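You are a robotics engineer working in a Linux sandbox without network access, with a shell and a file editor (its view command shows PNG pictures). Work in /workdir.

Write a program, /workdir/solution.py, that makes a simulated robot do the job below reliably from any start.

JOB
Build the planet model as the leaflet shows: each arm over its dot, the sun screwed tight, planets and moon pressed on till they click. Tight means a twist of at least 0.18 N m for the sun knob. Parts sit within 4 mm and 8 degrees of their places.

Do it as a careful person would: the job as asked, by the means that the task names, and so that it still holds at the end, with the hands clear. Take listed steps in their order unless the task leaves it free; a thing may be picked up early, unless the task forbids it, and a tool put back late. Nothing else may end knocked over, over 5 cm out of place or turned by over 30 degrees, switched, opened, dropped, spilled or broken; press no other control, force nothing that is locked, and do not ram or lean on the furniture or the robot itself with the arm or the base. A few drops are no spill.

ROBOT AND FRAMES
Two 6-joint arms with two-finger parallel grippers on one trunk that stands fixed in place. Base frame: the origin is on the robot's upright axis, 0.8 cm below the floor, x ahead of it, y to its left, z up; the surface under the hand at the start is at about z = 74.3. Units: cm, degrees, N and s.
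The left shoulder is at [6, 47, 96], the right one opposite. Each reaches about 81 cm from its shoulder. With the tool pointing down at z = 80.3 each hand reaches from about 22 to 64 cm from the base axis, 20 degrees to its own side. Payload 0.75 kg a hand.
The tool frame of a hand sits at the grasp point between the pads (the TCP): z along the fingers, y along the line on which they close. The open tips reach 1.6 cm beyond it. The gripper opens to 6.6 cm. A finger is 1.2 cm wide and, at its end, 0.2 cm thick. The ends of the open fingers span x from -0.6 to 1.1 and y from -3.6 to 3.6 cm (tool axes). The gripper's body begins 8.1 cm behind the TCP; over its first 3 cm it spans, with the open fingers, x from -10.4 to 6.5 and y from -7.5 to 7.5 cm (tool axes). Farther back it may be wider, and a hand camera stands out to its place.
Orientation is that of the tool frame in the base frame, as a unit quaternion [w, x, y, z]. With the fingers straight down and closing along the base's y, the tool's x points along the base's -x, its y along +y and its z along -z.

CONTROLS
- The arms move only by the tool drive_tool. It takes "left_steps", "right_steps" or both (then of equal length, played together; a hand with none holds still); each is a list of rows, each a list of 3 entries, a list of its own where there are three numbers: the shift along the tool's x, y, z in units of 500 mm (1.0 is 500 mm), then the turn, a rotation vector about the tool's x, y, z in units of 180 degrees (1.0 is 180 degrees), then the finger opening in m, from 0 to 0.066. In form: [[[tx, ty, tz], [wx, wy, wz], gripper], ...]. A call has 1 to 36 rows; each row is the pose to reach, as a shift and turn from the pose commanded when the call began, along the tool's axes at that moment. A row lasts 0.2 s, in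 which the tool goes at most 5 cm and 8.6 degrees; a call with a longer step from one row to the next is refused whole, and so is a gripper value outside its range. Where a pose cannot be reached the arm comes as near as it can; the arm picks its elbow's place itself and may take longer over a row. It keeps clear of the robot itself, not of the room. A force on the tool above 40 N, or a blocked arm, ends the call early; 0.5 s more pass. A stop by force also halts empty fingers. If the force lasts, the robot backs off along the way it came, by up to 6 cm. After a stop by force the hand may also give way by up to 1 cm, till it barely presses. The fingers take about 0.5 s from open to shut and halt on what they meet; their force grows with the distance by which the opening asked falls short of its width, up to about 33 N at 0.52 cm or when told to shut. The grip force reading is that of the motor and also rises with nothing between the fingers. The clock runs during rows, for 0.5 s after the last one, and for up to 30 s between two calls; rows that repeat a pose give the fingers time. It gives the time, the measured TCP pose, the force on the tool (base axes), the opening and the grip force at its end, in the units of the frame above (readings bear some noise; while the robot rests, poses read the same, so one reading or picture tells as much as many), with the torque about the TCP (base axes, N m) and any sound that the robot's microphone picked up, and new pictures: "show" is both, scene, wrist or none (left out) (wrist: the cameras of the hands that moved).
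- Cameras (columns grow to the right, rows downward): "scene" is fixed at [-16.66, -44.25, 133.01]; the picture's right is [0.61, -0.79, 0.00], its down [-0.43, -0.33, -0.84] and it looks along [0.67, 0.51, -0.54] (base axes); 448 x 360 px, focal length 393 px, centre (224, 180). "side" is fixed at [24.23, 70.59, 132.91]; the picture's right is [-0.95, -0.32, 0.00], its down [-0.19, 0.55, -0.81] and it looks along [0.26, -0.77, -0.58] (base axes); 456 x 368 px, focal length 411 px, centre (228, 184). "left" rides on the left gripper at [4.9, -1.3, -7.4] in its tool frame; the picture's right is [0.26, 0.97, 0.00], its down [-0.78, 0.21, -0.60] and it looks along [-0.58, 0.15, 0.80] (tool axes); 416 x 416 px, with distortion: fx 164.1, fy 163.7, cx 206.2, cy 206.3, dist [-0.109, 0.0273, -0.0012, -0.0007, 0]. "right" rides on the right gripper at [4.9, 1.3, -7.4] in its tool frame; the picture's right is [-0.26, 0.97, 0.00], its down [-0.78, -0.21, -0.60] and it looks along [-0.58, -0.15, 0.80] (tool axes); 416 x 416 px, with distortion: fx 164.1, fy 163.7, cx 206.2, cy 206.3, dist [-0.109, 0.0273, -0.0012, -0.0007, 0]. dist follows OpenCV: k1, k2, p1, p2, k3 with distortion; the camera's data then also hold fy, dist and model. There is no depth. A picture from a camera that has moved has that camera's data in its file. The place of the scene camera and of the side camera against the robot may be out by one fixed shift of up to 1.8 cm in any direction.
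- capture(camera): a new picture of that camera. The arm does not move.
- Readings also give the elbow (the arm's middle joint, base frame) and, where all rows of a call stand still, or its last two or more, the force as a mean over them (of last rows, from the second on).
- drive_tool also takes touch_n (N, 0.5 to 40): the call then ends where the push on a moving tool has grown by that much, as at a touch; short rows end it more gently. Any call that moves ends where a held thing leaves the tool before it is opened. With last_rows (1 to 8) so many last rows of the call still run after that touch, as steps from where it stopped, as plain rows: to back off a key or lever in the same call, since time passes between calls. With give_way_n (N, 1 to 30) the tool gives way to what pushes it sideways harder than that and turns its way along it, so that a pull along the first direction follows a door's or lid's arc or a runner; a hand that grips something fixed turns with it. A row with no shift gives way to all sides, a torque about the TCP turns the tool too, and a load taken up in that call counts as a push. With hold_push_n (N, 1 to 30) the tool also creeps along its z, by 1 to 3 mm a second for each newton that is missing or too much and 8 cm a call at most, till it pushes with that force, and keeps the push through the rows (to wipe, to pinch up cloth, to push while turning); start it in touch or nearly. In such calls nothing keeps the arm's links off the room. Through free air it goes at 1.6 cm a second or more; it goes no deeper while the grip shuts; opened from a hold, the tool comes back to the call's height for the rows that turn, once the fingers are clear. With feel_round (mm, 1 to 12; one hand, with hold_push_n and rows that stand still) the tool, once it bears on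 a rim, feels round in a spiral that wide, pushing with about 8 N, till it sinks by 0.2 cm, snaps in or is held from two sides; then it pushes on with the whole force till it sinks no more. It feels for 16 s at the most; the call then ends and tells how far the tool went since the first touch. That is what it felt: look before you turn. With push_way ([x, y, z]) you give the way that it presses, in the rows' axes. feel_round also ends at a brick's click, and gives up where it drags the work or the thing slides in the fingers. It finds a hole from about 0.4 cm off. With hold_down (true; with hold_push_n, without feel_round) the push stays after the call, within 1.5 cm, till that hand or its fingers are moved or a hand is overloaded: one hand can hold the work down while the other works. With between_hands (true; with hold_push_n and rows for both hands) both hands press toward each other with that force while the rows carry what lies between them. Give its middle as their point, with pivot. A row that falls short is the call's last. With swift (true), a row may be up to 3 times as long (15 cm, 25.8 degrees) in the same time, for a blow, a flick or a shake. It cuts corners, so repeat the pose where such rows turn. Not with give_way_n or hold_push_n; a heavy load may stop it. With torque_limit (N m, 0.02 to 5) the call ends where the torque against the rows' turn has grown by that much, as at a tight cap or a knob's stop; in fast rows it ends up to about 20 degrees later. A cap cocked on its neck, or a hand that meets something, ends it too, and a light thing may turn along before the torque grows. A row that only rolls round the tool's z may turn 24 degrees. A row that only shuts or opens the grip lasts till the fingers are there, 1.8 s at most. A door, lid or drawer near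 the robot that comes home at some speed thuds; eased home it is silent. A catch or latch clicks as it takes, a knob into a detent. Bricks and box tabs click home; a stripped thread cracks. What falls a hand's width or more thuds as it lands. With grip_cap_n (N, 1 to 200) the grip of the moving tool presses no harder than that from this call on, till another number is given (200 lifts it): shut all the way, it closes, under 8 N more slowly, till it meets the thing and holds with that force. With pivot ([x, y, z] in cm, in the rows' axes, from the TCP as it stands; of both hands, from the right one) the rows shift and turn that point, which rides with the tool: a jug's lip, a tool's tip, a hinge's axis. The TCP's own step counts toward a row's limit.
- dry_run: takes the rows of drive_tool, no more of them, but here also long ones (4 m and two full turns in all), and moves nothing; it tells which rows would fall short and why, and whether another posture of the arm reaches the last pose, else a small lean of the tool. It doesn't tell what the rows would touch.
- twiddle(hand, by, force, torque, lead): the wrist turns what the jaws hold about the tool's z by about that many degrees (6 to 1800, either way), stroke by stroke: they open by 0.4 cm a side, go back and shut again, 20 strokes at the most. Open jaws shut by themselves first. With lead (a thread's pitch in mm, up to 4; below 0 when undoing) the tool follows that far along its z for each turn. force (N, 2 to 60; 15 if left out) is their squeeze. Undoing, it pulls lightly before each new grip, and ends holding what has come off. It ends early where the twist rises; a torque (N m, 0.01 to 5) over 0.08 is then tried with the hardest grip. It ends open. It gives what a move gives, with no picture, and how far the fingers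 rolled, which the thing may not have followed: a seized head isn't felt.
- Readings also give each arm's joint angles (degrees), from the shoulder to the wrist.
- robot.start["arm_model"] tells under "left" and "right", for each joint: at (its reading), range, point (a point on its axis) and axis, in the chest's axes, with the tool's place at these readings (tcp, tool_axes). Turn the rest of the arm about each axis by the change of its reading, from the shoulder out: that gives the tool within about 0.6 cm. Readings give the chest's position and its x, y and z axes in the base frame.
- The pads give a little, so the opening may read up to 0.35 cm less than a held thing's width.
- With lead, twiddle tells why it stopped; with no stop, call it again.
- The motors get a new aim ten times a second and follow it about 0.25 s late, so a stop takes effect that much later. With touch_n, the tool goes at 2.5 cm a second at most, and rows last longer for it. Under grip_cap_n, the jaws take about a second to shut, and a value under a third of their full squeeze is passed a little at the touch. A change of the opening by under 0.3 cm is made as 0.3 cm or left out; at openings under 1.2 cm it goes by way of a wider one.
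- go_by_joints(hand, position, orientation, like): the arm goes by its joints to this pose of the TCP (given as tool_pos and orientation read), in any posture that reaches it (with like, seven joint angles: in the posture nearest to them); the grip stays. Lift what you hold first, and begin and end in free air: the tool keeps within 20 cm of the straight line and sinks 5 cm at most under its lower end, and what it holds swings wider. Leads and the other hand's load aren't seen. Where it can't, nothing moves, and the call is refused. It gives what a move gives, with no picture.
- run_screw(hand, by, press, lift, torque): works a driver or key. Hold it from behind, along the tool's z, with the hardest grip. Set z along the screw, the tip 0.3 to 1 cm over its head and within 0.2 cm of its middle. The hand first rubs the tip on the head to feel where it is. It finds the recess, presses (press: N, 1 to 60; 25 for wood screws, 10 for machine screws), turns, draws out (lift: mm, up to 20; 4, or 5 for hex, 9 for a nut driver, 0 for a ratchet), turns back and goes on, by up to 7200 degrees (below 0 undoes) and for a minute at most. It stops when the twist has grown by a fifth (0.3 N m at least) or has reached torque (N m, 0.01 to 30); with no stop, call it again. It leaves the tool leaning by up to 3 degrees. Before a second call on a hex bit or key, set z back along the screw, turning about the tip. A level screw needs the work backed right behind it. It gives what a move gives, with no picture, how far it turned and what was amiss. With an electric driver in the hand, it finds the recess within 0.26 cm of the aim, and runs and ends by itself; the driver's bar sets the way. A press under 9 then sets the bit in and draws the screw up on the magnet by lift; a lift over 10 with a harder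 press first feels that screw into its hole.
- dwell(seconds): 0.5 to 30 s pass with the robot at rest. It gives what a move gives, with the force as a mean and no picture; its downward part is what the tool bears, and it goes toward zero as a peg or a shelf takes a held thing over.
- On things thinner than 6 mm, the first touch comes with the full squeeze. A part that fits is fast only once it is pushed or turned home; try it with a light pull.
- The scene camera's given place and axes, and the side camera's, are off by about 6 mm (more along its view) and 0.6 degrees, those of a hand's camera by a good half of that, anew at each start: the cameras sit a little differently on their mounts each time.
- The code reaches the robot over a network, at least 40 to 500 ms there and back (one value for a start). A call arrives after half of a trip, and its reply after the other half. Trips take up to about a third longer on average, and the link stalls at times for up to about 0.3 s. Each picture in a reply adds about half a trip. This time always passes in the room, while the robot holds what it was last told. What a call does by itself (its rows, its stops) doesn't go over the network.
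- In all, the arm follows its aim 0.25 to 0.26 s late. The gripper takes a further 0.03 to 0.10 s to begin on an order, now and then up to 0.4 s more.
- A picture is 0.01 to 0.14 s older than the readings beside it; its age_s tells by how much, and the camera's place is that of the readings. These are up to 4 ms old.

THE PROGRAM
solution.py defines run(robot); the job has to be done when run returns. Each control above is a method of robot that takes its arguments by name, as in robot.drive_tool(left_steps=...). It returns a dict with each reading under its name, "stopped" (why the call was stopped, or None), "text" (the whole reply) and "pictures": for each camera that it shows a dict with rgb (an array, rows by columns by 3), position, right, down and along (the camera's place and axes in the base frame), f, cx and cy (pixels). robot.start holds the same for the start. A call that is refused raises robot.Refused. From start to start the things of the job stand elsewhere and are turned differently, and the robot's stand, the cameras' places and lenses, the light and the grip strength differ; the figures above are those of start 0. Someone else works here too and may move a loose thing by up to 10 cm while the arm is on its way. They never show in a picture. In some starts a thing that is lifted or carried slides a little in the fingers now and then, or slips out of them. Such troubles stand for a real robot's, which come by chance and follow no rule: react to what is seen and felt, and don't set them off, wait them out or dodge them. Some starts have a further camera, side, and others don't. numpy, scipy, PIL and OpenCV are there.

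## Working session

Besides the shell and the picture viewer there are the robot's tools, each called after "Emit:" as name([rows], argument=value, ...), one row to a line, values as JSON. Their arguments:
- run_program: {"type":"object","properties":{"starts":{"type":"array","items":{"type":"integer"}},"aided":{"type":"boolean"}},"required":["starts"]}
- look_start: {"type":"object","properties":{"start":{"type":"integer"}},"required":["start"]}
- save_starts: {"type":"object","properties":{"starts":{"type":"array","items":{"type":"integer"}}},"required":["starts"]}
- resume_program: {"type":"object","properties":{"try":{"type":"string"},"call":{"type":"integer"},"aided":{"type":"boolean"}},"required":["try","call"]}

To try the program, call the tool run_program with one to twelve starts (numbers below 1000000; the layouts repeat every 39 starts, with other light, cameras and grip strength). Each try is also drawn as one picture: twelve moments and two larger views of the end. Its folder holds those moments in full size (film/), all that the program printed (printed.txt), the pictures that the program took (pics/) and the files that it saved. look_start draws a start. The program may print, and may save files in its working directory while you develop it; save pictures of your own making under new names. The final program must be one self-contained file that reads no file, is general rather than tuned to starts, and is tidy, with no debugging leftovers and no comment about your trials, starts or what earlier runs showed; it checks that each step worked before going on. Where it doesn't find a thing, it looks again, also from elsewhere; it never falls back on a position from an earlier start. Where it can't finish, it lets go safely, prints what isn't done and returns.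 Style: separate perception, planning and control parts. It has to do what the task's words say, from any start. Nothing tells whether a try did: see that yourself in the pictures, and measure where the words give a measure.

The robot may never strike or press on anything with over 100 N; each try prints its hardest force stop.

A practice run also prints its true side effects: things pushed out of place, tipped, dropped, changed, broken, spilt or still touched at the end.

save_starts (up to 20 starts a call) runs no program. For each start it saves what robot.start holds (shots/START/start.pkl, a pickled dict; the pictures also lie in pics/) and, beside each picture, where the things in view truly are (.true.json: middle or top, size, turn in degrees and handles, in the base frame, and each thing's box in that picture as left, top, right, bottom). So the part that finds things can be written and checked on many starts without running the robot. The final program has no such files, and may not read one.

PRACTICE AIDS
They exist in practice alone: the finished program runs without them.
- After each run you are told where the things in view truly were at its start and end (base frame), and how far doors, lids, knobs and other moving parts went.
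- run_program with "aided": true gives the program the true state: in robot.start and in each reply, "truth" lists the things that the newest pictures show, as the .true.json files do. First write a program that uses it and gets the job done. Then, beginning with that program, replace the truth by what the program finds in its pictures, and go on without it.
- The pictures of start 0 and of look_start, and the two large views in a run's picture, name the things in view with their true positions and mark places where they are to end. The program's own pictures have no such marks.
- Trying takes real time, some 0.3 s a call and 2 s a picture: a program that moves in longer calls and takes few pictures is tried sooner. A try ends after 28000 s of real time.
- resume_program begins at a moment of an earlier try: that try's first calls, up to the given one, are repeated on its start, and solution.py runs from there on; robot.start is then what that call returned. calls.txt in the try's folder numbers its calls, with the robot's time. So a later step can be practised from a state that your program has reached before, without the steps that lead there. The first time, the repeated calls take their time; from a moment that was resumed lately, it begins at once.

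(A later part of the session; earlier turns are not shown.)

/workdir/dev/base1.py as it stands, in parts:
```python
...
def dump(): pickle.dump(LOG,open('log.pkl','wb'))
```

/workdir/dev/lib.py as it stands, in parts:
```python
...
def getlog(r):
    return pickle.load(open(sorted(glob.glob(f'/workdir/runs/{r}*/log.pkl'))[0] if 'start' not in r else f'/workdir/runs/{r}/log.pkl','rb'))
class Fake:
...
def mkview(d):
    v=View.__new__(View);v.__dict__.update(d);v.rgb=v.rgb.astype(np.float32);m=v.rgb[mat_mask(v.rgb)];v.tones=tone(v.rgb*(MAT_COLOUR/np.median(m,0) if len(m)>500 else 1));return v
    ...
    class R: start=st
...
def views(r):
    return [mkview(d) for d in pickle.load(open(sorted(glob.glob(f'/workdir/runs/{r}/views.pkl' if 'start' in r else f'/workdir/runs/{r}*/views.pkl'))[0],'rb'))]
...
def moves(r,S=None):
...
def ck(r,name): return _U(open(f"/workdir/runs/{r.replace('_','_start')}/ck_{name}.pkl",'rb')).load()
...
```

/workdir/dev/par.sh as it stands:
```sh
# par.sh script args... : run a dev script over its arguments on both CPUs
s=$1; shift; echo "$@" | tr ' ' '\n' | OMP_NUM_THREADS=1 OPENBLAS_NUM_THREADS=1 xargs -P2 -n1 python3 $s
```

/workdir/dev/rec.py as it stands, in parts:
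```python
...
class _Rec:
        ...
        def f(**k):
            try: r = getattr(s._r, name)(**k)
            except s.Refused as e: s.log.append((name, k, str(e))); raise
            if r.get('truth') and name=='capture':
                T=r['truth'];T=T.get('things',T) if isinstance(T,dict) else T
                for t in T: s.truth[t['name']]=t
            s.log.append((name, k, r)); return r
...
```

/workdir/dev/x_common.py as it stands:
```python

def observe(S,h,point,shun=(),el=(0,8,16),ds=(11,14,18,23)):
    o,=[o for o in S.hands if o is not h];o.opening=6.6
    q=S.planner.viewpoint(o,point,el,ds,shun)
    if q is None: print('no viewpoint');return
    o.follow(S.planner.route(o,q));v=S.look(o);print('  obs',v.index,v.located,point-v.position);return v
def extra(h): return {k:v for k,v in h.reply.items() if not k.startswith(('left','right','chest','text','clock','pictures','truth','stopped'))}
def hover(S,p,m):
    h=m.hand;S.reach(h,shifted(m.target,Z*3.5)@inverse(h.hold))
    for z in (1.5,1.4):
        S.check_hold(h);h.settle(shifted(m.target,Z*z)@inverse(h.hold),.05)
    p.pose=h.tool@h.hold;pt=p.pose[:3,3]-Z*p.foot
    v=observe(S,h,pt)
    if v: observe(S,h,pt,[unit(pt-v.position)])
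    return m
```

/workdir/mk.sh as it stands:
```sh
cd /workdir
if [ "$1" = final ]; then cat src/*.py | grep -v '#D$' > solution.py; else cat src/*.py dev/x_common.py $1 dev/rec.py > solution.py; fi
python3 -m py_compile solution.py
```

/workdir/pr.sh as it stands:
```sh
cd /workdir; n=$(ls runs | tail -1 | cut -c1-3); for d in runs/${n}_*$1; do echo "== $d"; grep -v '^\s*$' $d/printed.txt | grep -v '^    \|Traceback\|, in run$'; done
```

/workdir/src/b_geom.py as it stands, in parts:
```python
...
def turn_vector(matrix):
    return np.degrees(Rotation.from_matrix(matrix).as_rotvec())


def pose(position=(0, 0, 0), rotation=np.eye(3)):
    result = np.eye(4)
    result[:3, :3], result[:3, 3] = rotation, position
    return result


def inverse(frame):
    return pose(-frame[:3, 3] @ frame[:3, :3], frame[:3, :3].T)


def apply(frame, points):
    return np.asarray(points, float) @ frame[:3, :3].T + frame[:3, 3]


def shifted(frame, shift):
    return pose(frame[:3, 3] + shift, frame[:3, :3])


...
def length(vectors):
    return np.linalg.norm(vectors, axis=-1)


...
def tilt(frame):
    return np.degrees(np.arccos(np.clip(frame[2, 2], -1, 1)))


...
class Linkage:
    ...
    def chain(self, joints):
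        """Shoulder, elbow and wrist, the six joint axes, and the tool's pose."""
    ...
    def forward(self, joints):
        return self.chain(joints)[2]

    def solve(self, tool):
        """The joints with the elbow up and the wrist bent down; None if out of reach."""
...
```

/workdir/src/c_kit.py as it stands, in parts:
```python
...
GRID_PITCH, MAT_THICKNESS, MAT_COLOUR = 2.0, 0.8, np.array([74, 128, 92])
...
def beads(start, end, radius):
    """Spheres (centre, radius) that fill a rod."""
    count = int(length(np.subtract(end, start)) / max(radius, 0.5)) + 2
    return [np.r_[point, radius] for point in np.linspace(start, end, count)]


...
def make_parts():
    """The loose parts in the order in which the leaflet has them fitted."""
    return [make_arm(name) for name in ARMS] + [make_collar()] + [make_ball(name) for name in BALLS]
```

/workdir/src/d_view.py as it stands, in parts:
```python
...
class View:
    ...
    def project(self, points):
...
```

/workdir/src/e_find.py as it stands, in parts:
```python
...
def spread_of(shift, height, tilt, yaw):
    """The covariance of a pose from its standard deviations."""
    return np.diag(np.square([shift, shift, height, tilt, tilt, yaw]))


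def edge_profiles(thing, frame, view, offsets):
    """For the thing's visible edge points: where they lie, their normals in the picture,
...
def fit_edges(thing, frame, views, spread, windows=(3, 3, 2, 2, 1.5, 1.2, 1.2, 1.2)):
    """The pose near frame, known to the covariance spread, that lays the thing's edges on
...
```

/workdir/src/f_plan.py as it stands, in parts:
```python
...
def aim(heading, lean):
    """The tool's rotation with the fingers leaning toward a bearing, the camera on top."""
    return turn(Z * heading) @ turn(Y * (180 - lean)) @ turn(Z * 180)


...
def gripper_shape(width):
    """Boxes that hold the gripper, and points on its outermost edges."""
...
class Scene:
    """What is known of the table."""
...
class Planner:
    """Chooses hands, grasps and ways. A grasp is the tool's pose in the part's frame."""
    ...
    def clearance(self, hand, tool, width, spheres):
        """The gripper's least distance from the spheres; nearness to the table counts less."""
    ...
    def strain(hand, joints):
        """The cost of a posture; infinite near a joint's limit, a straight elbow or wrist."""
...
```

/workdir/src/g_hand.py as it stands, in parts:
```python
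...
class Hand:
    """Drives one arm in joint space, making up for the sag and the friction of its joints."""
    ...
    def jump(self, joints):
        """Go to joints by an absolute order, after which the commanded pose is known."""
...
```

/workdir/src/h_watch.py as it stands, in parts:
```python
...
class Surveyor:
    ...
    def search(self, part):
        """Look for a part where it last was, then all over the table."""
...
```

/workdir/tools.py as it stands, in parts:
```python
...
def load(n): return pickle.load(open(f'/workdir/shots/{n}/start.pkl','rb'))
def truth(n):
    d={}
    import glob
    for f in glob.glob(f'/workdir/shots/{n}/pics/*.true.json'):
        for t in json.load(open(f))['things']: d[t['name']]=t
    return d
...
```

```bash
cd /workdir/dev; grep checkpoint ../runs/024_start9/printed.txt | tail -4; python3 - <<'E'
from lib import *
for r in (3,4,5,9,10):
  for c in ('sunknob','venusball'):
    S=ck(f'024_{r}',c);print(r,c,S.hands[0].slack.ravel())
M=moves('024_9')
for m in M:
    if 478<m['i']<506: print(m['i'],len(m['cmd'])-1,m['cmd'][-1]-m['j']-Hand.SAG*m['w'],m['j']-m['j0'],m['j'].round(0),m['F'])
E
```

```text
checkpoint spacercollar3 call 313
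checkpoint sunknob call 330
checkpoint venusball call 485
checkpoint venusball0 call 506
3 sunknob [-0.31 -0.19 -0.3   0.08 -0.37 -0.25  0.38  0.37  0.45  0.3  -0.04  0.08]
3 venusball [-0.27 -0.26 -0.69 -0.12 -0.48 -0.41  0.43  0.45  0.55  0.42  0.34  0.1 ]
4 sunknob [-0.23 -1.06  0.26  0.46 -0.26 -0.97  0.48 -0.28  1.03  0.79 -0.14 -0.05]
4 venusball [-0.3  -1.17 -0.01  0.14 -0.42 -0.55  0.47  0.16  1.55  0.7   0.14  0.07]
5 sunknob [-0.32 -0.35 -0.35 -0.09 -0.02 -0.35  0.35  0.23  0.17  0.09  0.01  0.22]
5 venusball [-0.29 -0.16 -1.09  0.1  -0.19 -0.25  0.39  0.57  0.1   0.38  0.58  0.41]
9 sunknob [-0.26 -0.23 -0.33 -0.    0.03 -0.3   0.35  0.3   0.09  0.11  0.21  0.22]
9 venusball [-0.29 -0.23 -1.1   0.07 -0.08 -0.18  0.31  0.64  0.01  0.03  0.41  0.29]
10 sunknob [-0.33 -0.16 -0.56 -0.13 -0.02 -0.46  0.3   0.39  0.23  0.16  0.14  0.07]
10 venusball [-0.29  0.02 -1.33  0.01 -0.04 -0.24  0.33  0.77 -0.06  0.44  0.66  0.15]
  !! None stopped in row 11 (left hand): the torque grew by the amount asked; the commanded pose is now the measured one
  !! None stopped in row 3 (left hand): the torque grew by the amount asked; the commanded pose is now the measured one
479 2 [ 0.06  0.24 -0.65  0.06  0.24  0.06] [-0.01  0.   -0.01 -0.   -0.01  0.  ] [-57.  53.  46.  32.  82. -97.] [-3.5  4.7  0.2]
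480 9 [  1.13 -11.49  22.08   1.38 -22.31  17.  ] [ 0.02 -1.39  2.61  0.   -2.29  1.4 ] [-57.  52.  48.  32.  80. -96.] [-10.7  16.7   0.2]
481 1 [  1.17 -13.25  22.07   0.97 -23.04  17.69] [ 0.01  0.18 -0.83 -0.79  0.88 -0.1 ] [-57.  52.  47.  31.  80. -96.] [-10.2  15.4  -8.2]
482 2 [  1.15 -13.17  22.28   0.37 -22.71  17.69] [ 0.02 -0.07 -0.22  0.61 -0.33  0.  ] [-57.  52.  47.  32.  80. -96.] [ 0.6 -1.6 -5.1]
483 1 [  1.27 -13.87  23.21  -1.54 -22.82  18.79] [-0.05 -1.71 -3.35  0.08  2.67  0.7 ] [-57.  50.  44.  32.  83. -95.] [ 1.  -0.4 -4.7]
484 1 [  1.37 -14.71  24.19  -3.2  -22.9   19.05] [-0.02 -1.44 -3.66  0.11  2.65  0.8 ] [-57.  49.  40.  32.  85. -94.] [-0.2 -1.6 -5. ]
486 28 [ 0.2   0.6   0.6   0.36 -0.21 -0.27] [-11.34 -12.61  51.39  -2.61 -20.71 148.9 ] [-68.  36.  91.  29.  65.  54.] [ 0.6 -1.7  4.8]
488 3 [-0.03  0.68  0.52  0.44 -0.09 -0.64] [ 0.02  2.69  0.56  0.52 -3.02 -1.6 ] [-68.  39.  92.  30.  62.  53.] [ 0.  -0.4  3. ]
490 3 [-0.01  2.84  0.5   1.05 -1.98 -1.93] [ 0.01  0.62  0.05  0.19 -0.58 -0.4 ] [-68.  39.  92.  30.  62.  52.] [ 0.8 -0.7  3.6]
491 2 [-0.01  2.88 -0.3   1.02 -1.93 -1.9 ] [ 0.    0.14 -0.02  0.2  -0.23 -0.2 ] [-68.  39.  92.  30.  61.  52.] [-1.8  8.7  3.2]
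492 2 [-0.02  2.77 -0.14  1.18 -2.03 -2.08] [ 0.01  0.29 -0.18  0.   -0.08  0.  ] [-68.  40.  92.  30.  61.  52.] [-3.3  9.4  4.1]
493 2 [ 0.01  2.91  0.46  0.94 -2.31 -1.95] [-0.01  0.04  0.27  0.4   0.11 -0.3 ] [-68.  40.  92.  30.  61.  52.] [ 2.7 -4.5  1.6]
494 2 [-0.01  3.07  0.51  1.2  -2.16 -2.23] [ 0.01  0.02 -0.03 -0.19 -0.32  0.1 ] [-68.  40.  92.  30.  61.  52.] [ 1.  -2.5  0.8]
495 2 [ 0.01  3.26  0.52  1.31 -2.65 -2.4 ] [-0.02 -0.02  0.01 -0.01  0.31  0.  ] [-68.  40.  92.  30.  61.  52.] [-1.5  2.3  2.2]
497 3 [-0.02  4.65  0.02  1.72 -3.62 -3.29] [ 0.01  0.36 -0.39  0.1  -0.42 -0.1 ] [-68.  40.  91.  30.  61.  52.] [-2.8  7.9  3.1]
498 3 [-0.01  4.77 -0.11  1.59 -3.41 -2.87] [ 0.01  0.05 -0.    0.31 -0.38 -0.6 ] [-68.  40.  91.  31.  60.  51.] [-3.   7.3  4.5]
499 3 [-0.01  4.65 -0.21  1.39 -3.58 -2.74] [ 0.01  0.3   0.09  0.3  -0.   -0.3 ] [-68.  40.  91.  31.  60.  51.] [-2.5  8.   3.5]
500 3 [ 0.03  4.77 -0.19  1.84 -3.43 -3.12] [-0.03  0.05  0.   -0.41 -0.32  0.2 ] [-68.  40.  91.  30.  60.  51.] [-3.3  7.4  2.3]
501 2 [-0.02  4.88  0.71  1.69 -4.18 -3.29] [ 0.02  0.06 -0.02  0.29  0.57  0.  ] [-68.  40.  91.  31.  61.  51.] [ 2.7 -5.8 -3.3]
502 2 [ 0.02  5.19  0.68  1.66 -4.43 -3.47] [-0.02 -0.14  0.1   0.09  0.07  0.  ] [-68.  40.  92.  31.  61.  51.] [ 1.8 -5.5 -0.3]
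503 1 [-0.02  3.74  1.09  1.5  -4.69 -2.96] [ 0.01 -2.61 -1.41 -0.69  3.8   1.9 ] [-68.  38.  90.  30.  65.  53.] [-0.4  1.  -5.3]
504 2 [-0.01  3.75  1.1   1.5  -4.79 -3.06] [-0.01 -0.01 -0.01 -0.    0.1   0.1 ] [-68.  38.  90.  30.  65.  53.] [ 0.3 -0.6 -5.5]
505 7 [ 0.02  2.11  3.53  0.74 -5.48 -3.15] [-0.06 -9.2  -6.61 -1.98 13.    7.7 ] [-68.  29.  84.  28.  78.  61.] [-0.4  0.2 -6. ]
```

```bash
cd /workdir/dev; python3 - <<'E'
from lib import *
import collections,re
L=getlog('024_start9');print(L[497][2]['text'])
C=collections.Counter()
for r in (1,2,3,4,5,8,9,10):
    for i,(n,k,rep) in enumerate(getlog(f'024_start{r}')):
        if isinstance(rep,str) or n in('capture','start'): continue
        for l in rep['text'].split('\n'):
            if not l.startswith(('left_','right_','chest','clock')): C[(r,re.sub(r'[-\d.]+','#',l)[:150])]+=1
for k,v in C.items():
    if 'allow' not in k[1]: print(k,v)
E
```

```text
clock: 887.8
left_tool_pos: [30.43, 9.74, 77.56]
left_orientation: [-0.072, 0.907, 0.35, 0.225]
left_wrist_force: [-2.8, 7.9, 3.1]
left_torque: [0.1, 0.07, -0.03]
left_width: 3.09
left_grasp_force: 0.1
left_joint angles: [68.1, 40.0, 0.0, 91.4, -30.2, 60.9, -52.0]
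left_elbow: [14.9, 24.91, 115.1]
left hand out of reach, approached as far as the arm can: row 3 (row 3: the arm would meet the robot's body; short by 0.9 cm and 0.0 degrees)
right_tool_pos: [34.15, -41.91, 105.99]
right_orientation: [0.0, 0.247, 0.969, -0.001]
right_wrist_force: [0.6, -0.5, 0.6]
right_torque: [0.0, 0.1, 0.07]
right_width: 3.8
right_grasp_force: 0.1
right_joint angles: [10.3, -13.8, 0.0, 104.9, 0.0, 89.0, 38.9]
right_elbow: [4.7, -47.21, 126.6]
left joints allow a turn about the tool's z of: [0.0, -220.0]
chest position: [-0.01, 0.0, 96.0]
chest axes: [[1.0, 0.0, 0.0], [0.0, 1.0, 0.0], [0.0, 0.0, 1.0]]
(3, 'stopped in row # (left hand): the torque grew by the amount asked; the commanded pose is now the measured one') 2
(4, 'stopped in row # (right hand): the held thing left the tool; the commanded pose is now the measured one') 1
(4, 'stopped in row # (left hand): the torque grew by the amount asked; the commanded pose is now the measured one') 2
(4, 'heard: snap') 1
(5, 'stopped in row # (left hand): the torque grew by the amount asked; the commanded pose is now the measured one') 2
(5, 'heard: snap') 1
(9, 'stopped in row # (left hand): the torque grew by the amount asked; the commanded pose is now the measured one') 2
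(9, "left hand out of reach, approached as far as the arm can: row # (row #: the arm would meet the robot's body; short by # cm and # degrees)") 9
(10, 'stopped in row # (left hand): the torque grew by the amount asked; the commanded pose is now the measured one') 2
(10, 'heard: snap') 1
(10, 'stopped in row # (right hand): the held thing left the tool; the commanded pose is now the measured one') 1
```

```bash
cd /workdir && cat > dev/x_f.py <<'E'

def run(robot):
    h=Hand(robot,'left',pose());h.jump(h.linkage.solve(pose([40,15,92],aim(0,0))));R=np.random.default_rng(0);o=inverse(h.linkage.forward(h.command));out=[]
    while len(out)<150:
        y,z,hd,ln=R.uniform(-12,45),R.uniform(74,92),R.uniform(-180,180),R.uniform(-45,45)
        P=[pose([x,y,z],aim(hd,ln)) for x in range(42,13,-2)];Q=[h.linkage.solve(p) for p in P]
        if any(Planner.strain(h,q)==np.inf for q in Q): continue
        rows=[[(s[:3,3]/50).tolist(),(turn_vector(s[:3,:3])/180).tolist(),0.03] for s in (o@p for p in P)]
        try: r=robot.dry_run(left_steps=rows)
        except robot.Refused as e: print(e);continue
        out.append((P,r))
        if len(out)<4: print(r)
    _pk.dump(out,open('dry.pkl','wb'))
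E
sh mk.sh dev/x_f.py
```

```text
(no output)
```

Emit:
run_program(starts=[9], aided=true)

```text
start 9: the program ran to its end; ended at 44 s after 151 calls; force stops 0; side effects: none; picture: runs/025_start9/film.png
truly, at the start (base frame, cm): star dial middle [47.2, 5.2, 80.3], turned -91.0 degrees; saturn arm middle [29.4, 24.4, 78.7], turned -107.0 degrees; jupiter arm middle [30.4, -16.4, 78.1], turned -114.0 degrees; mars arm middle [38.2, 33.5, 77.7], turned 72.0 degrees; earth arm middle [37.3, -18.6, 77.0], turned -91.0 degrees; venus arm middle [46.8, 30.7, 76.4], turned 24.0 degrees; mercury arm middle [47.3, -16.7, 75.7], turned 59.0 degrees; spacer collar middle [48.8, 36.4, 74.6], turned -137.0 degrees; saturn ball middle [58.6, 34.7, 75.5], turned 99.0 degrees; jupiter ball middle [52.9, -27.5, 75.8], turned 120.0 degrees; mars ball middle [57.6, 28.1, 75.1], turned -131.0 degrees; earth ball middle [53.1, -17.8, 75.2], turned -63.0 degrees; moon ball middle [31.5, 0.4, 74.8], turned 178.0 degrees; venus ball middle [31.9, 11.4, 75.2], turned -46.0 degrees; mercury ball middle [42.2, -26.8, 74.9], turned 155.0 degrees; sun knob middle [28.3, 6.0, 76.2], turned 2.0 degrees
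truly, at the end (base frame, cm): star dial middle [47.2, 5.2, 80.3], turned -91.0 degrees; saturn arm middle [29.4, 24.4, 78.7], turned -107.0 degrees; jupiter arm middle [30.4, -16.4, 78.1], turned -114.0 degrees; mars arm middle [38.2, 33.5, 77.7], turned 72.0 degrees; earth arm middle [37.3, -18.6, 77.0], turned -91.0 degrees; venus arm middle [46.8, 30.7, 76.4], turned 24.0 degrees; mercury arm middle [47.3, -16.7, 75.7], turned 59.0 degrees; spacer collar middle [48.8, 36.4, 74.6], turned -137.0 degrees; saturn ball middle [58.6, 34.7, 75.5], turned 99.0 degrees; jupiter ball middle [52.9, -27.5, 75.8], turned 120.0 degrees; mars ball middle [57.6, 28.1, 75.1], turned -131.0 degrees; earth ball middle [53.1, -17.8, 75.2], turned -63.0 degrees; moon ball middle [31.5, 0.4, 74.8], turned 178.0 degrees; venus ball middle [31.9, 11.4, 75.2], turned -46.0 degrees; mercury ball middle [42.2, -26.8, 74.9], turned 155.0 degrees; sun knob middle [28.3, 6.0, 76.2], turned 2.0 degrees
```

```bash
cd /workdir && sh pr.sh | cut -c1-1200
```

```text
== runs/025_start9
{'stopped': None, 'text': 'left hand would fall short: row 1, 2, 3, 4, 5, 6, 7, 8, 9, 10, 11, 12, 13, 14, 15 (row 1: joint 6 at its end (1 is at the shoulder); short by 11.2 cm and 115.0 degrees; no clear posture reaches the last pose from here)', 'left hand would fall short': 'row 1, 2, 3, 4, 5, 6, 7, 8, 9, 10, 11, 12, 13, 14, 15 (row 1: joint 6 at its end (1 is at the shoulder); short by 11.2 cm and 115.0 degrees; no clear posture reaches the last pose from here)', 'truth': [{'name': 'star dial', 'centre': [47.2, 5.2, 80.3], 'size': [25.6, 25.6, 12.7], 'yaw': -91.0, 'tilt': 0, 'foot_top_z': [74.0, 86.7]}, {'name': 'saturn arm', 'centre': [29.4, 24.4, 78.7], 'size': [13.4, 3.0, 10.0], 'yaw': -107.0, 'tilt': 4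, 'foot_top_z': [73.3, 84.1]}, {'name': 'jupiter arm', 'centre': [30.4, -16.4, 78.1], 'size': [11.8, 3.0, 8.7], 'yaw': -114.0, 'tilt': 4, 'foot_top_z': [73.4, 82.8]}, {'name': 'mars arm', 'centre': [38.2, 33.5, 77.7], 'size': [10.2, 3.0, 7.4], 'yaw': 72.0, 'tilt': 0, 'foot_top_z': [74.0, 81.4]}, {'name': 'earth arm', 'centre': [37.3, -18.6, 77.0], 'size': [11.6, 3.0, 6.1], 'yaw': -91.0, 'tilt': 1, 'foot_top_z': [73.8, 80.1]}, {'name': 'venus arm', 'centre': [46.8, 30.7, 76.4],
{'stopped': None, 'text': 'every row is in reach', 'every row is in reach': '', 'truth': [{'name': 'star dial', 'centre': [47.2, 5.2, 80.3], 'size': [25.6, 25.6, 12.7], 'yaw': -91.0, 'tilt': 0, 'foot_top_z': [74.0, 86.7]}, {'name': 'saturn arm', 'centre': [29.4, 24.4, 78.7], 'size': [13.4, 3.0, 10.0], 'yaw': -107.0, 'tilt': 4, 'foot_top_z': [73.3, 84.1]}, {'name': 'jupiter arm', 'centre': [30.4, -16.4, 78.1], 'size': [11.8, 3.0, 8.7], 'yaw': -114.0, 'tilt': 4, 'foot_top_z': [73.4, 82.8]}, {'name': 'mars arm', 'centre': [38.2, 33.5, 77.7], 'size': [10.2, 3.0, 7.4], 'yaw': 72.0, 'tilt': 0, 'foot_top_z': [74.0, 81.4]}, {'name': 'earth arm', 'centre': [37.3, -18.6, 77.0], 'size': [11.6, 3.0, 6.1], 'yaw': -91.0, 'tilt': 1, 'foot_top_z': [73.8, 80.1]}, {'name': 'venus arm', 'centre': [46.8, 30.7, 76.4], 'size': [7.0, 3.0, 4.8], 'yaw': 24.0, 'tilt': 0, 'foot_top_z': [74.0, 78.8]}, {'name': 'mercury arm', 'centre': [47.3, -16.7, 75.7], 'size': [5.5, 3.0, 3.4], 'yaw': 59.0, 'tilt': 0, 'foot_top_z': [74.0, 77.4]}, {'name': 'spacer collar', 'centre': [48.8, 36.4, 74.6], 'size': [2.4, 2.4, 1.2], 'yaw': -137.0, 'tilt': 0, 'foot_top_z': [74.0, 75.2]}, {'name': 'saturn ball', 'centre': [58.6, 34.
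{'stopped': None, 'text': "left hand would fall short: row 13, 14, 15 (row 13: the arm would meet the robot's body; short by 1.7 cm and 0.0 degrees; no clear posture reaches the last pose from here)", 'left hand would fall short': "row 13, 14, 15 (row 13: the arm would meet the robot's body; short by 1.7 cm and 0.0 degrees; no clear posture reaches the last pose from here)", 'truth': [{'name': 'star dial', 'centre': [47.2, 5.2, 80.3], 'size': [25.6, 25.6, 12.7], 'yaw': -91.0, 'tilt': 0, 'foot_top_z': [74.0, 86.7]}, {'name': 'saturn arm', 'centre': [29.4, 24.4, 78.7], 'size': [13.4, 3.0, 10.0], 'yaw': -107.0, 'tilt': 4, 'foot_top_z': [73.3, 84.1]}, {'name': 'jupiter arm', 'centre': [30.4, -16.4, 78.1], 'size': [11.8, 3.0, 8.7], 'yaw': -114.0, 'tilt': 4, 'foot_top_z': [73.4, 82.8]}, {'name': 'mars arm', 'centre': [38.2, 33.5, 77.7], 'size': [10.2, 3.0, 7.4], 'yaw': 72.0, 'tilt': 0, 'foot_top_z': [74.0, 81.4]}, {'name': 'earth arm', 'centre': [37.3, -18.6, 77.0], 'size': [11.6, 3.0, 6.1], 'yaw': -91.0, 'tilt': 1, 'foot_top_z': [73.8, 80.1]}, {'name': 'venus arm', 'centre': [46.8, 30.7, 76.4], 'size': [7.0, 3.0, 4.8], 'yaw': 24.0, 'tilt': 0, 'foot_top_z': [74.0, 78.8]}, {'name': 'mercu
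real 45 cpu 1 views 0
```

```bash
cd /workdir/dev; cat > y5.py <<'E'
from lib import *
import re
O=pickle.load(open('../runs/025_start9/dry.pkl','rb'));h=Hand(Fake(getlog('025_start9')),'left',pose());R=[];OK=[]
for P,r in O:
    m=re.search(r"\(row (\d+): ([^;]*); short by ([\d.]+) cm and ([\d.]+)",r['text'])
    if not m: OK+=P;continue
    k=int(m[1])-1;OK+=P[:k]
    if k and 'body' in m[2]: R.append(shifted(P[k],X*float(m[3])))
    elif k: print(m[2])
R.append(h.linkage.forward(np.array([-68.1,40,91.4,30.2,60.9,52])))
for t in sorted(R,key=lambda t:t[1,3]):
    c=apply(t,gripper_shape(3.0)[1]);piv=h.linkage.chain(h.linkage.solve(t))[0]
    print(t[:3,3].round(1),'min',c[c[:,0].argmin()].round(1),gripper_shape(3.0)[1][c[:,0].argmin()].round(1),'cam',apply(t,[4.9,-1.3,-7.4]).round(0),'wrist',piv[3].round(0))
E
python3 y5.py
```

```text
[25.8 -3.6 75. ] min [17.2 -3.6 84.2] [ 2.7 -7.5 -9.8] cam [22.  1. 81.] wrist [24. -1. 95.]
[33.6  0.  81.4] min [15.9  2.3 93.9] [ -3.5   4.5 -21. ] cam [33.  2. 90.] wrist [21.  5. 96.]
[24.5  1.9 74.4] min [17.2 -5.1 85.4] [-11.2  -2.3  -9.5] cam [27.  7. 81.] wrist [26.  4. 94.]
[25.9  2.8 78.4] min [13.9  7.  96. ] [  3.5  -4.5 -21. ] cam [19.  7. 83.] wrist [20.  8. 97.]
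[20.4  3.2 83.7] min [ 3.2  7.2 87.6] [-11.2   2.3 -14. ] cam [20.  5. 93.] wrist [ 9.  8. 99.]
[22.2  3.4 80.8] min [ 12.9   2.2 100.4] [  3.5  -4.5 -21. ] cam [16.  5. 87.] wrist [ 18.   5. 100.]
[21.4  3.5 84.2] min [16.1  0.4 97.7] [-11.2  -2.3  -9.5] cam [25. 10. 89.] wrist [ 27.  11. 102.]
[20.6  4.8 81.6] min [ 14.8   1.5 102.3] [  3.5  -4.5 -21. ] cam [15.  5. 89.] wrist [ 19.   5. 101.]
[23.   5.5 78.2] min [17.   1.1 91.1] [-11.2  -2.3  -9.5] cam [26. 12. 83.] wrist [27. 11. 97.]
[21.9  5.5 84.1] min [13.7  6.8 93.6] [ 2.7 -7.5 -9.8] cam [19. 10. 91.] wrist [ 21.   7. 104.]
[19.6  6.  80.8] min [ 8.7  4.1 90.8] [-11.2   2.3  -9.5] cam [25.  7. 88.] wrist [ 20.   6. 101.]
[23.1  6.2 77.4] min [17.1 10.9 85.8] [-2.7 -7.5 -8.1] cam [26. 14. 82.] wrist [27. 14. 95.]
[24.   6.9 78.4] min [16.2  5.7 86.6] [-2.7 -7.5 -8.1] cam [24. 12. 86.] wrist [24.  8. 98.]
[31.   7.4 74. ] min [17.4  6.6 85.9] [-11.2   2.3 -14. ] cam [35.  8. 82.] wrist [28.  8. 94.]
[20.1  7.6 81.7] min [16.7  0.7 90.1] [ 2.7 -7.5 -8.1] cam [16.  7. 90.] wrist [ 22.   7. 102.]
[26.8  8.2 74.2] min [14.4  9.  92.1] [  3.5  -4.5 -21. ] cam [20. 10. 79.] wrist [20. 12. 93.]
[21.   8.2 82.2] min [18.2  9.  96.8] [-11.2  -2.3  -9.5] cam [27. 14. 84.] wrist [32. 16. 97.]
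[19.1  8.6 84.4] min [10.1  9.3 96.2] [-11.2  -2.3  -9.5] cam [25. 11. 90.] wrist [ 24.   9. 104.]
[19.9  8.7 81.5] min [15.7  9.9 95.7] [-11.2  -2.3  -9.5] cam [28. 12. 85.] wrist [31. 12. 98.]
[24.5  8.7 79.9] min [11.1  8.9 97. ] [  3.5  -4.5 -21. ] cam [17. 10. 84.] wrist [16. 12. 98.]
[30.4  8.8 75.9] min [16.3  0.5 90.2] [ -3.5  -4.5 -21. ] cam [29.  9. 85.] wrist [22. -0. 92.]
[24.1  9.1 74.8] min [20.   5.5 84.7] [ 3.5 -4.5 -9.8] cam [19.  9. 82.] wrist [25.  9. 95.]
[34.1  9.7 81.7] min [16.2  8.7 84.4] [-11.2   2.3 -14. ] cam [33. 11. 90.] wrist [21. 11. 96.]
[30.4  9.8 77.6] min [16.6  0.7 84.8] [-11.2  -2.3 -14. ] cam [30. 12. 86.] wrist [23.  4. 95.]
[20.1 10.  79.2] min [17.6  5.9 84.9] [ 2.8 -4.5 -5.2] cam [17.  9. 88.] wrist [25.  9. 99.]
[22.3 12.6 79.4] min [13.9  9.3 99.2] [  3.5  -4.5 -21. ] cam [16. 12. 86.] wrist [18. 13. 99.]
[33.8 13.6 79.2] min [16.8 12.9 85.2] [-11.2  -2.3 -14. ] cam [34. 15. 88.] wrist [23. 12. 96.]
[24.2 14.8 79.9] min [16.   8.2 86.9] [-2.7 -7.5 -9.8] cam [23. 15. 89.] wrist [23.  5. 97.]
[21.7 15.1 81.7] min [ 9.1 19.1 94.1] [-11.2   2.3 -14. ] cam [26. 15. 90.] wrist [ 19.  16. 102.]
[23.2 15.4 78.2] min [17.  10.2 86.2] [ 2.7 -7.5 -8.1] cam [22. 14. 87.] wrist [27.  4. 94.]
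[27.2 16.4 77.6] min [13.8 17.8 94.7] [  3.5  -4.5 -21. ] cam [20. 19. 82.] wrist [19. 20. 95.]
[23.4 17.5 81.1] min [15.3 18.7 90.7] [ 2.7 -7.5 -9.8] cam [21. 22. 88.] wrist [ 23.  19. 101.]
[18.6 17.8 84.2] min [ 4.9 18.5 96. ] [-11.2  -2.3 -14. ] cam [22. 19. 92.] wrist [ 15.  17. 104.]
[22.8 17.8 75.6] min [19.9 13.6 85.7] [ 3.5 -4.5 -9.8] cam [19. 17. 84.] wrist [25. 18. 95.]
[21.7 19.1 81.9] min [17.5 26.3 89.6] [-2.7 -7.5 -8.1] cam [25. 27. 84.] wrist [29. 31. 96.]
[20.5 19.1 85. ] min [11.9 14.9 96.4] [-11.2  -2.3  -9.5] cam [24. 24. 91.] wrist [ 23.  21. 105.]
[33.1 19.9 74.4] min [16.6 15.5 80.3] [-11.2  -2.3 -14. ] cam [33. 21. 83.] wrist [23. 16. 91.]
[21.2 20.  84.8] min [13.4 17.8 94.4] [ 2.7 -7.5 -9.8] cam [17. 23. 92.] wrist [ 21.  21. 105.]
[21.9 20.6 79.8] min [13.6 17.8 91.8] [-11.2  -2.3  -9.5] cam [27. 25. 86.] wrist [26. 23. 99.]
[22.  20.9 83.6] min [12.4 18.8 91.6] [-2.7 -7.5 -9.8] cam [22. 23. 92.] wrist [ 18.  14. 102.]
[19.9 20.9 83.3] min [ 2.5 21.4 88.3] [-11.2  -2.3 -14. ] cam [20. 22. 92.] wrist [  9.  20. 100.]
[18.9 20.9 84.8] min [ 2.5 20.3 99.1] [  3.5  -4.5 -21. ] cam [10. 22. 88.] wrist [  7.  24. 100.]
[19.7 23.1 80.9] min [18.  21.4 80.3] [ 0.8 -1.7  1.6] cam [21. 22. 90.] wrist [33. 23. 95.]
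[22.4 24.  79.4] min [16.1 20.7 92.5] [-11.2  -2.3  -9.5] cam [27. 30. 84.] wrist [28. 30. 98.]
[32.3 26.  78. ] min [16.8 20.5 85.5] [-11.2  -2.3 -14. ] cam [33. 28. 87.] wrist [24. 22. 96.]
[23.9 26.4 79.7] min [16.1 26.1 88. ] [-2.7 -7.5 -8.1] cam [24. 32. 87.] wrist [ 24.  28. 100.]
[22.3 26.6 80.6] min [10.1 22.9 93.5] [-11.2  -2.3 -14. ] cam [25. 30. 88.] wrist [ 21.  26. 101.]
[20.5 26.8 81.2] min [ 5.9 25.2 91.7] [-11.2   2.3 -14. ] cam [23. 28. 90.] wrist [ 15.  27. 100.]
[21.1 27.  84.6] min [13.6 29.1 92.9] [-2.7 -7.5 -8.1] cam [23. 32. 92.] wrist [ 22.  28. 105.]
[21.5 27.6 84.5] min [13.7 25.4 94.2] [-2.7 -7.5 -9.8] cam [21. 32. 92.] wrist [ 21.  27. 105.]
[20.3 27.7 77.5] min [18.2 23.5 83.3] [ 2.8 -4.5 -5.2] cam [17. 27. 86.] wrist [26. 27. 97.]
[19.4 28.9 82.7] min [18.  27.1 81.6] [ 0.8 -1.7  1.6] cam [18. 28. 91.] wrist [ 28.  29. 101.]
[25.3 29.  74.3] min [17.7 31.2 82.4] [ 2.7 -7.5 -8.1] cam [24. 34. 82.] wrist [25. 29. 94.]
[19.4 29.7 84.2] min [ 12.7  26.  104.6] [  3.5  -4.5 -21. ] cam [13. 29. 91.] wrist [ 17.  30. 104.]
[22.  30.3 83.6] min [14.4 28.8 91.9] [ 2.7 -7.5 -8.1] cam [19. 33. 91.] wrist [ 23.  28. 103.]
[20.8 30.9 81.9] min [16.1 30.7 96. ] [-11.2  -2.3  -9.5] cam [27. 36. 85.] wrist [30. 37. 99.]
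[20.1 31.1 81.8] min [ 13.8  27.2 102.3] [  3.5  -4.5 -21. ] cam [14. 30. 89.] wrist [ 18.  31. 102.]
[20.3 31.2 83. ] min [ 4.  30.5 90.7] [-11.2  -2.3 -14. ] cam [21. 33. 92.] wrist [ 12.  30. 101.]
[20.4 34.4 84.9] min [ 8.  24.1 99.5] [ -3.5  -4.5 -21. ] cam [19. 35. 94.] wrist [ 14.  24. 101.]
[19.3 34.8 84.5] min [12.2 33.6 97.5] [-11.2   2.3  -9.5] cam [27. 35. 90.] wrist [ 27.  34. 103.]
[22.4 34.9 77.1] min [17.8 28.5 85.3] [ 2.7 -7.5 -8.1] cam [21. 34. 86.] wrist [29. 26. 93.]
[20.3 35.3 83.4] min [18.2 31.2 89.3] [ 2.8 -4.5 -5.2] cam [18. 35. 92.] wrist [ 27.  33. 102.]
[20.1 36.1 81.6] min [18.2 34.6 81. ] [ 0.8 -1.7  1.6] cam [21. 35. 90.] wrist [34. 34. 96.]
[17.9 37.5 85.4] min [13.  35.3 99.3] [-11.2   2.3  -9.5] cam [26. 39. 89.] wrist [ 28.  37. 103.]
[21.  37.8 82.5] min [17.8 31.  91. ] [ 2.7 -7.5 -8.1] cam [19. 37. 91.] wrist [ 28.  34. 101.]
[26.6 38.  75.6] min [17.6 33.5 83.2] [-2.7 -7.5 -9.8] cam [26. 39. 84.] wrist [24. 30. 94.]
[17.6 39.  89.5] min [  8.1  39.3 100.9] [-11.2  -2.3  -9.5] cam [23. 42. 96.] wrist [ 21.  40. 109.]
[17.5 39.2 91.3] min [  6.9  34.  105. ] [-11.2  -2.3 -14. ] cam [20. 43. 99.] wrist [ 17.  39. 111.]
[22.4 39.8 81.3] min [16.7 34.3 89.4] [ 2.7 -7.5 -8.1] cam [21. 39. 90.] wrist [27. 29. 98.]
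[19.9 43.9 84.3] min [18.2 42.3 83.4] [ 0.8 -1.7  1.6] cam [19. 43. 93.] wrist [ 30.  43. 102.]
```

View /workdir/runs/024_start9/film.png

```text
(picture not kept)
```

```bash
cd /workdir/dev; sed -i '/^for t in sorted/,$d' y5.py; cat >> y5.py <<'E'
sc=Scene();sc.mat[:,2]-=100;MAT_THICKNESS=100;pl=Planner(sc,[h])
for x,z,r in product((14.5,15,15.5),(81.5,82,82.5,83),(3.5,)):
    sp=np.array([s for a,b in((x,z),(x,z-4),(x-5,z)) for s in beads([a,-56,b],[a,56,b],r)])
    c=np.array([pl.clearance(h,t,3.0,sp) for t in R]);print(x,z,r,np.percentile(c,[0,10,50,90,97,100]))
E
python3 y5.py; cat > y6.py <<'E'
from lib import *
parts={str(p):p for p in make_parts()}
for r in (3,4,5,9,10):
    Vd=pickle.load(open(f'../runs/024_start{r}/views.pkl','rb'));t=''
    for i,d in enumerate(Vd[:-1]):
        if d['load'] in parts and parts[d['load']].round and d['width']>1:
            v=mkview(d);p=parts[v.load];f=v.pose@inverse(v.mount)@v.hold;f=fit_edges(p,f,[v],spread_of(.2,.01,.01,.01));o=np.arange(-3,3.1,.25);out=[]
            for T in (v.tones,np.sqrt(v.rgb)/5,v.rgb/100):
                v.tones=T;pts,n,s=edge_profiles(p,f,v,o);sg=np.sign(((v.project(pts)-v.project(f[:3,3]))*n).sum(1));w=s**4+1e-9;m=np.median(sg*(w@o)/w.sum(1));R=length(v.project(pts)-v.project(f[:3,3])).mean()
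                out.append(m/R*length(f[:3,3]-v.position))
            if not(r==5 and 91<i<101): print(r,i,p,v.by,len(pts),np.array(out),'ztrue-z %.2f'%(np.mean(v.truth[str(p)]['foot_top_z'])+(p.foot-p.radius)/2-v.truth['star dial']['foot_top_z'][0]-f[2,3]))
E
python3 y6.py
```

```text
14.5 81.5 3.5 [-1.08 -0.31  0.51  1.58  1.81  3.  ]
14.5 82 3.5 [-1.46 -0.52  0.29  1.36  1.58  3.  ]
14.5 82.5 3.5 [-1.84 -0.78  0.18  1.19  1.35  3.  ]
14.5 83 3.5 [-2.19 -1.04 -0.04  1.04  1.11  3.  ]
15 81.5 3.5 [-1.49 -0.75  0.09  1.16  1.37  3.  ]
15 82 3.5 [-1.64 -0.96 -0.11  0.92  1.14  3.  ]
15 82.5 3.5 [-2.04 -1.13 -0.27  0.76  0.91  3.  ]
15 83 3.5 [-2.42 -1.46 -0.46  0.57  0.69  3.  ]
15.5 81.5 3.5 [-1.86 -1.17 -0.31  0.75  0.93  3.  ]
15.5 82 3.5 [-1.84 -1.41 -0.55  0.5   0.7   3.  ]
15.5 82.5 3.5 [-2.19 -1.57 -0.7   0.3   0.47  3.  ]
15.5 83 3.5 [-2.57 -1.72 -0.91  0.16  0.25  3.  ]
3 96 sun knob check_hold 25 [-0.01  0.02  0.01] ztrue-z -0.02
3 97 sun knob check_hold 25 [0.05 0.08 0.1 ] ztrue-z 0.01
3 130 venus ball check_hold 19 [0.54 0.42 0.34] ztrue-z 0.01
3 131 venus ball press 19 [0.61 0.57 0.53] ztrue-z 0.03
3 132 venus ball press 19 [0.52 0.39 0.31] ztrue-z -0.01
4 107 sun knob check_hold 27 [-0.26 -0.22 -0.21] ztrue-z -0.25
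4 108 sun knob check_hold 27 [-0.16 -0.12 -0.14] ztrue-z -0.26
4 109 sun knob check_hold 27 [-0.16 -0.13 -0.15] ztrue-z -0.25
4 133 venus ball check_hold 20 [0.61 0.49 0.41] ztrue-z 0.09
4 134 venus ball press 20 [0.78 0.7  0.54] ztrue-z 0.09
4 135 venus ball press 20 [0.71 0.71 0.66] ztrue-z 0.07
5 88 sun knob check_hold 25 [0.1  0.07 0.08] ztrue-z 0.03
5 89 sun knob check_hold 25 [-0.16 -0.16 -0.2 ] ztrue-z -0.34
5 90 sun knob check_hold 25 [-0.21 -0.2  -0.23] ztrue-z -0.31
5 91 sun knob check_hold 25 [-0.22 -0.18 -0.23] ztrue-z -0.33
5 123 venus ball check_hold 19 [0.65 0.52 0.36] ztrue-z 0.02
5 124 venus ball press 19 [1.01 0.87 0.68] ztrue-z 0.03
5 125 venus ball press 20 [0.71 0.63 0.52] ztrue-z 0.02
5 126 venus ball press 19 [0.91 0.84 0.72] ztrue-z 0.01
5 127 venus ball press 19 [0.84 0.83 0.7 ] ztrue-z 0.01
9 91 sun knob check_hold 26 [-0.2  -0.22 -0.24] ztrue-z -0.30
9 92 sun knob check_hold 26 [-0.18 -0.13 -0.16] ztrue-z -0.29
9 93 sun knob check_hold 26 [-0.19 -0.14 -0.18] ztrue-z -0.32
10 89 sun knob check_hold 26 [-0.18 -0.15 -0.15] ztrue-z -0.20
10 90 sun knob check_hold 26 [-0.07 -0.03 -0.06] ztrue-z -0.19
10 115 venus ball check_hold 18 [0.24 0.22 0.21] ztrue-z -0.10
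10 116 venus ball press 18 [0.67 0.59 0.53] ztrue-z -0.12
10 117 venus ball press 18 [0.55 0.52 0.43] ztrue-z -0.11
10 118 venus ball check_hold 18 [0.57 0.55 0.45] ztrue-z -0.13
10 123 venus ball check_hold 17 [0.91 0.87 0.73] ztrue-z 0.08
10 124 venus ball press 18 [0.93 0.79 0.7 ] ztrue-z 0.09
10 125 venus ball press 18 [0.71 0.66 0.63] ztrue-z 0.09
10 126 venus ball check_hold 17 [0.91 0.85 0.77] ztrue-z 0.08
10 131 mercury ball check_hold 17 [ 0.01 -0.07 -0.09] ztrue-z -0.03
10 132 mercury ball press 17 [-0.02 -0.01 -0.02] ztrue-z -0.07
10 133 mercury ball press 17 [0.33 0.31 0.21] ztrue-z -0.05
10 134 mercury ball check_hold 17 [0.09 0.07 0.01] ztrue-z -0.08
```

```bash
cd /workdir/dev; cat > y7.py <<'E'
from lib import *
parts={str(p):p for p in make_parts()}
for r in sys.argv[1:]:
    Vd=pickle.load(open(f'../runs/024_start{r}/views.pkl','rb'));t=r;last=None
    for i,d in enumerate(Vd[:-1]):
        if d['load'] in parts and not parts[d['load']].round and d['width']>1 and d['by']=='check_hold':
            v=mkview(d);p=parts[v.load];f0=v.pose@inverse(v.mount)@v.hold;T=v.truth[str(p)]
            if p is not last: t+='\n  '+p.name+':';n=0
            last=p;n+=1
            if n>5: continue
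            f=fit_edges(p,f0,[v],spread_of(.15,.3,2 if p.kind=='arm' else .3,3))
            z=T['foot_top_z'][0]-v.truth['star dial']['foot_top_z'][0]+p.foot
            zc=T['centre'][2]-v.truth['star dial']['foot_top_z'][0]
            c=lambda f: apply(f,[T['size'][0]/2-p.radius,0,T['size'][2]/2-p.foot])[2]
            t+=' [%d|%.1f %.1f|%+.2f %+.2f]'%(T['tilt'],tilt(f0),tilt(f),c(f0)-zc,c(f)-zc)
    print(t)
E
sh par.sh y7.py 4 5 9 10; grep -h 'home' ../runs/024_start*/printed.txt | sed 's/  */ /g' | awk '{gsub(/[\[\]]/,"");printf "%s ",$4}'
```

```text
5
  saturn: [0|0.7 0.7|+0.33 +0.13] [1|0.6 1.1|+0.28 +0.13] [1|0.3 0.8|+0.25 +0.12] [1|0.3 0.9|+0.23 +0.11]
  jupiter: [1|0.8 1.8|-0.03 -0.05] [0|0.5 2.0|-0.02 -0.13] [1|0.4 1.7|-0.05 -0.10] [1|0.4 1.1|-0.06 -0.18]
  mars: [0|1.2 0.7|+0.01 -0.11] [3|0.3 3.0|+0.56 +0.32] [3|0.2 2.6|+0.48 +0.32] [3|0.2 2.2|+0.47 +0.33]
  earth: [1|2.0 1.8|+0.03 +0.06] [1|0.3 1.1|+0.09 +0.13] [1|0.1 1.0|+0.12 +0.15] [1|0.3 0.9|+0.13 +0.16]
  venus: [0|0.6 1.9|+0.03 +0.09] [1|0.2 0.2|+0.03 -0.12] [1|0.2 1.7|-0.06 -0.27] [1|0.1 1.9|-0.11 -0.30]
  mercury: [0|0.6 0.5|+0.09 -0.03] [1|0.4 0.3|+0.07 +0.06] [1|0.3 0.9|+0.02 -0.01] [1|0.3 1.1|+0.00 +0.04] [1|0.3 1.8|+0.00 -0.08]
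  spacer: [0|0.6 0.6|+0.05 -0.17] [0|0.1 0.1|-0.05 -0.29] [0|0.5 0.5|-0.03 -0.11] [0|0.4 0.5|+0.03 -0.12] [0|0.4 0.4|-0.05 -0.39]
4
  saturn: [0|1.0 1.6|+0.05 +0.01] [1|0.2 0.2|+0.08 +0.02] [1|0.2 0.4|+0.02 -0.03] [1|0.2 0.7|-0.05 -0.08]
  jupiter: [4|3.0 3.9|-0.05 -0.19] [1|0.5 0.8|-0.03 -0.12] [1|0.4 1.2|+0.02 -0.07] [1|0.4 1.2|+0.01 -0.06]
  mars: [1|1.6 2.0|-0.10 -0.26] [1|0.4 0.3|-0.05 +0.01] [1|0.3 0.3|-0.01 +0.03] [1|0.1 0.1|+0.01 +0.05]
  earth: [5|6.6 7.2|-0.04 -0.03] [1|0.3 1.0|+0.05 +0.08] [1|0.2 0.9|-0.08 -0.04] [1|0.3 0.8|-0.02 +0.00]
  venus: [1|0.7 1.1|+0.05 -0.02] [1|0.4 1.3|+0.04 -0.01] [0|0.3 0.7|-0.06 -0.06] [0|0.3 0.7|-0.06 -0.08]
  mercury: [0|2.8 1.0|+0.08 -0.05] [3|0.2 2.1|+0.16 +0.04] [3|0.1 1.3|+0.08 +0.03] [1|0.6 1.5|-0.04 -0.06] [2|0.8 0.7|-0.01 -0.01]
  spacer: [0|0.3 0.3|-0.10 -0.24] [0|0.1 0.1|-0.00 -0.12] [1|0.5 0.5|-0.12 -0.11] [1|0.6 0.6|-0.10 -0.11] [1|0.7 0.7|-0.10 -0.03]
9
  saturn: [3|3.5 4.1|+0.03 -0.14] [1|0.1 0.3|+0.04 -0.11] [1|0.2 0.3|-0.01 -0.13] [1|0.2 0.2|-0.04 -0.14]
  jupiter: [4|4.1 5.4|+0.05 -0.19] [0|0.6 1.1|+0.05 -0.06] [0|0.3 1.3|+0.02 -0.07] [0|0.2 0.7|+0.03 -0.02]
  mars: [0|1.1 0.8|+0.05 -0.07] [1|0.4 0.4|+0.05 -0.13] [1|0.1 0.1|+0.04 -0.10] [1|0.1 0.2|+0.02 -0.11]
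  earth: [1|1.3 1.7|+0.02 -0.03] [1|0.4 0.5|-0.00 -0.01] [1|0.2 0.3|+0.01 -0.00] [1|0.2 0.4|+0.01 +0.00]
  venus: [0|0.0 1.0|+0.07 +0.03] [0|0.1 0.9|+0.06 +0.02] [0|0.0 0.6|+0.01 -0.01] [0|0.1 0.6|-0.04 -0.04]
  mercury: [1|0.4 0.6|+0.03 -0.02] [0|0.3 0.2|-0.02 -0.09] [1|0.3 0.9|-0.06 -0.08] [0|1.2 1.5|-0.11 -0.09] [1|0.3 2.8|-0.04 -0.09]
  spacer: [0|0.4 0.4|-0.04 -0.24] [1|0.5 0.5|-0.10 -0.37] [1|0.7 0.7|-0.11 -0.29] [0|0.3 0.4|-0.06 -0.12] [0|0.5 0.5|-0.08 -0.07]
10
  saturn: [0|0.4 0.9|+0.11 +0.04] [0|0.3 1.0|+0.12 +0.09] [0|0.2 0.8|+0.12 +0.08] [0|0.2 0.7|+0.09 +0.07]
  jupiter: [1|0.9 1.3|+0.11 +0.07] [0|0.2 1.8|+0.17 -0.03] [0|0.4 0.7|+0.12 -0.01] [0|0.4 0.7|+0.08 -0.02]
  mars: [0|1.2 1.3|+0.06 -0.06] [1|0.1 0.1|+0.01 -0.01] [1|0.6 0.4|+0.08 +0.07] [1|0.2 0.3|+0.07 +0.04]
  earth: [6|5.8 5.2|+0.07 +0.04] [0|0.3 0.2|+0.06 +0.13] [1|0.6 0.7|+0.08 +0.14] [6|5.2 6.4|+0.13 +0.07] [1|0.5 1.8|+0.14 +0.12]
  venus: [0|1.0 1.2|+0.17 +0.07] [1|0.2 0.5|+0.07 +0.04] [1|0.4 1.1|+0.04 +0.02] [0|0.3 0.4|+0.05 +0.04] [0|0.1 0.8|+0.08 +0.11]
  mercury: [1|0.7 1.2|-0.06 -0.02] [1|0.4 0.5|+0.01 -0.04] [0|0.1 0.4|-0.04 -0.05] [0|0.1 0.2|-0.05 -0.05]
  spacer: [0|0.3 0.3|+0.04 -0.05] [0|0.1 0.1|-0.01 -0.32] [0|0.2 0.2|-0.02 -0.23] [0|0.1 0.1|-0.08 -0.39]
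0.04 -0.11 -0.02 0.09 -0.13 -0.17 0.04 -0.06 0. -0.02 -0.06 -0.04 -0.17 -0.09 -0.09 -0.27 -0.09 -0.15 -0.03 -0.02 -0.05 -0.06 0.02 -0.06 -0.04 -0.07 -0.01 0.01 0.07 0.26 -0.1 -0.03 -0.02 0.06 -0.07 0.2 0.07 -0.19 -0.03 -0.1 -0.07 -0.13 0.03 -0.05 -0.05 -0.12 0.01 -0.06 -0.08 -0.01 -0.1 -0.04 -0.15 
```

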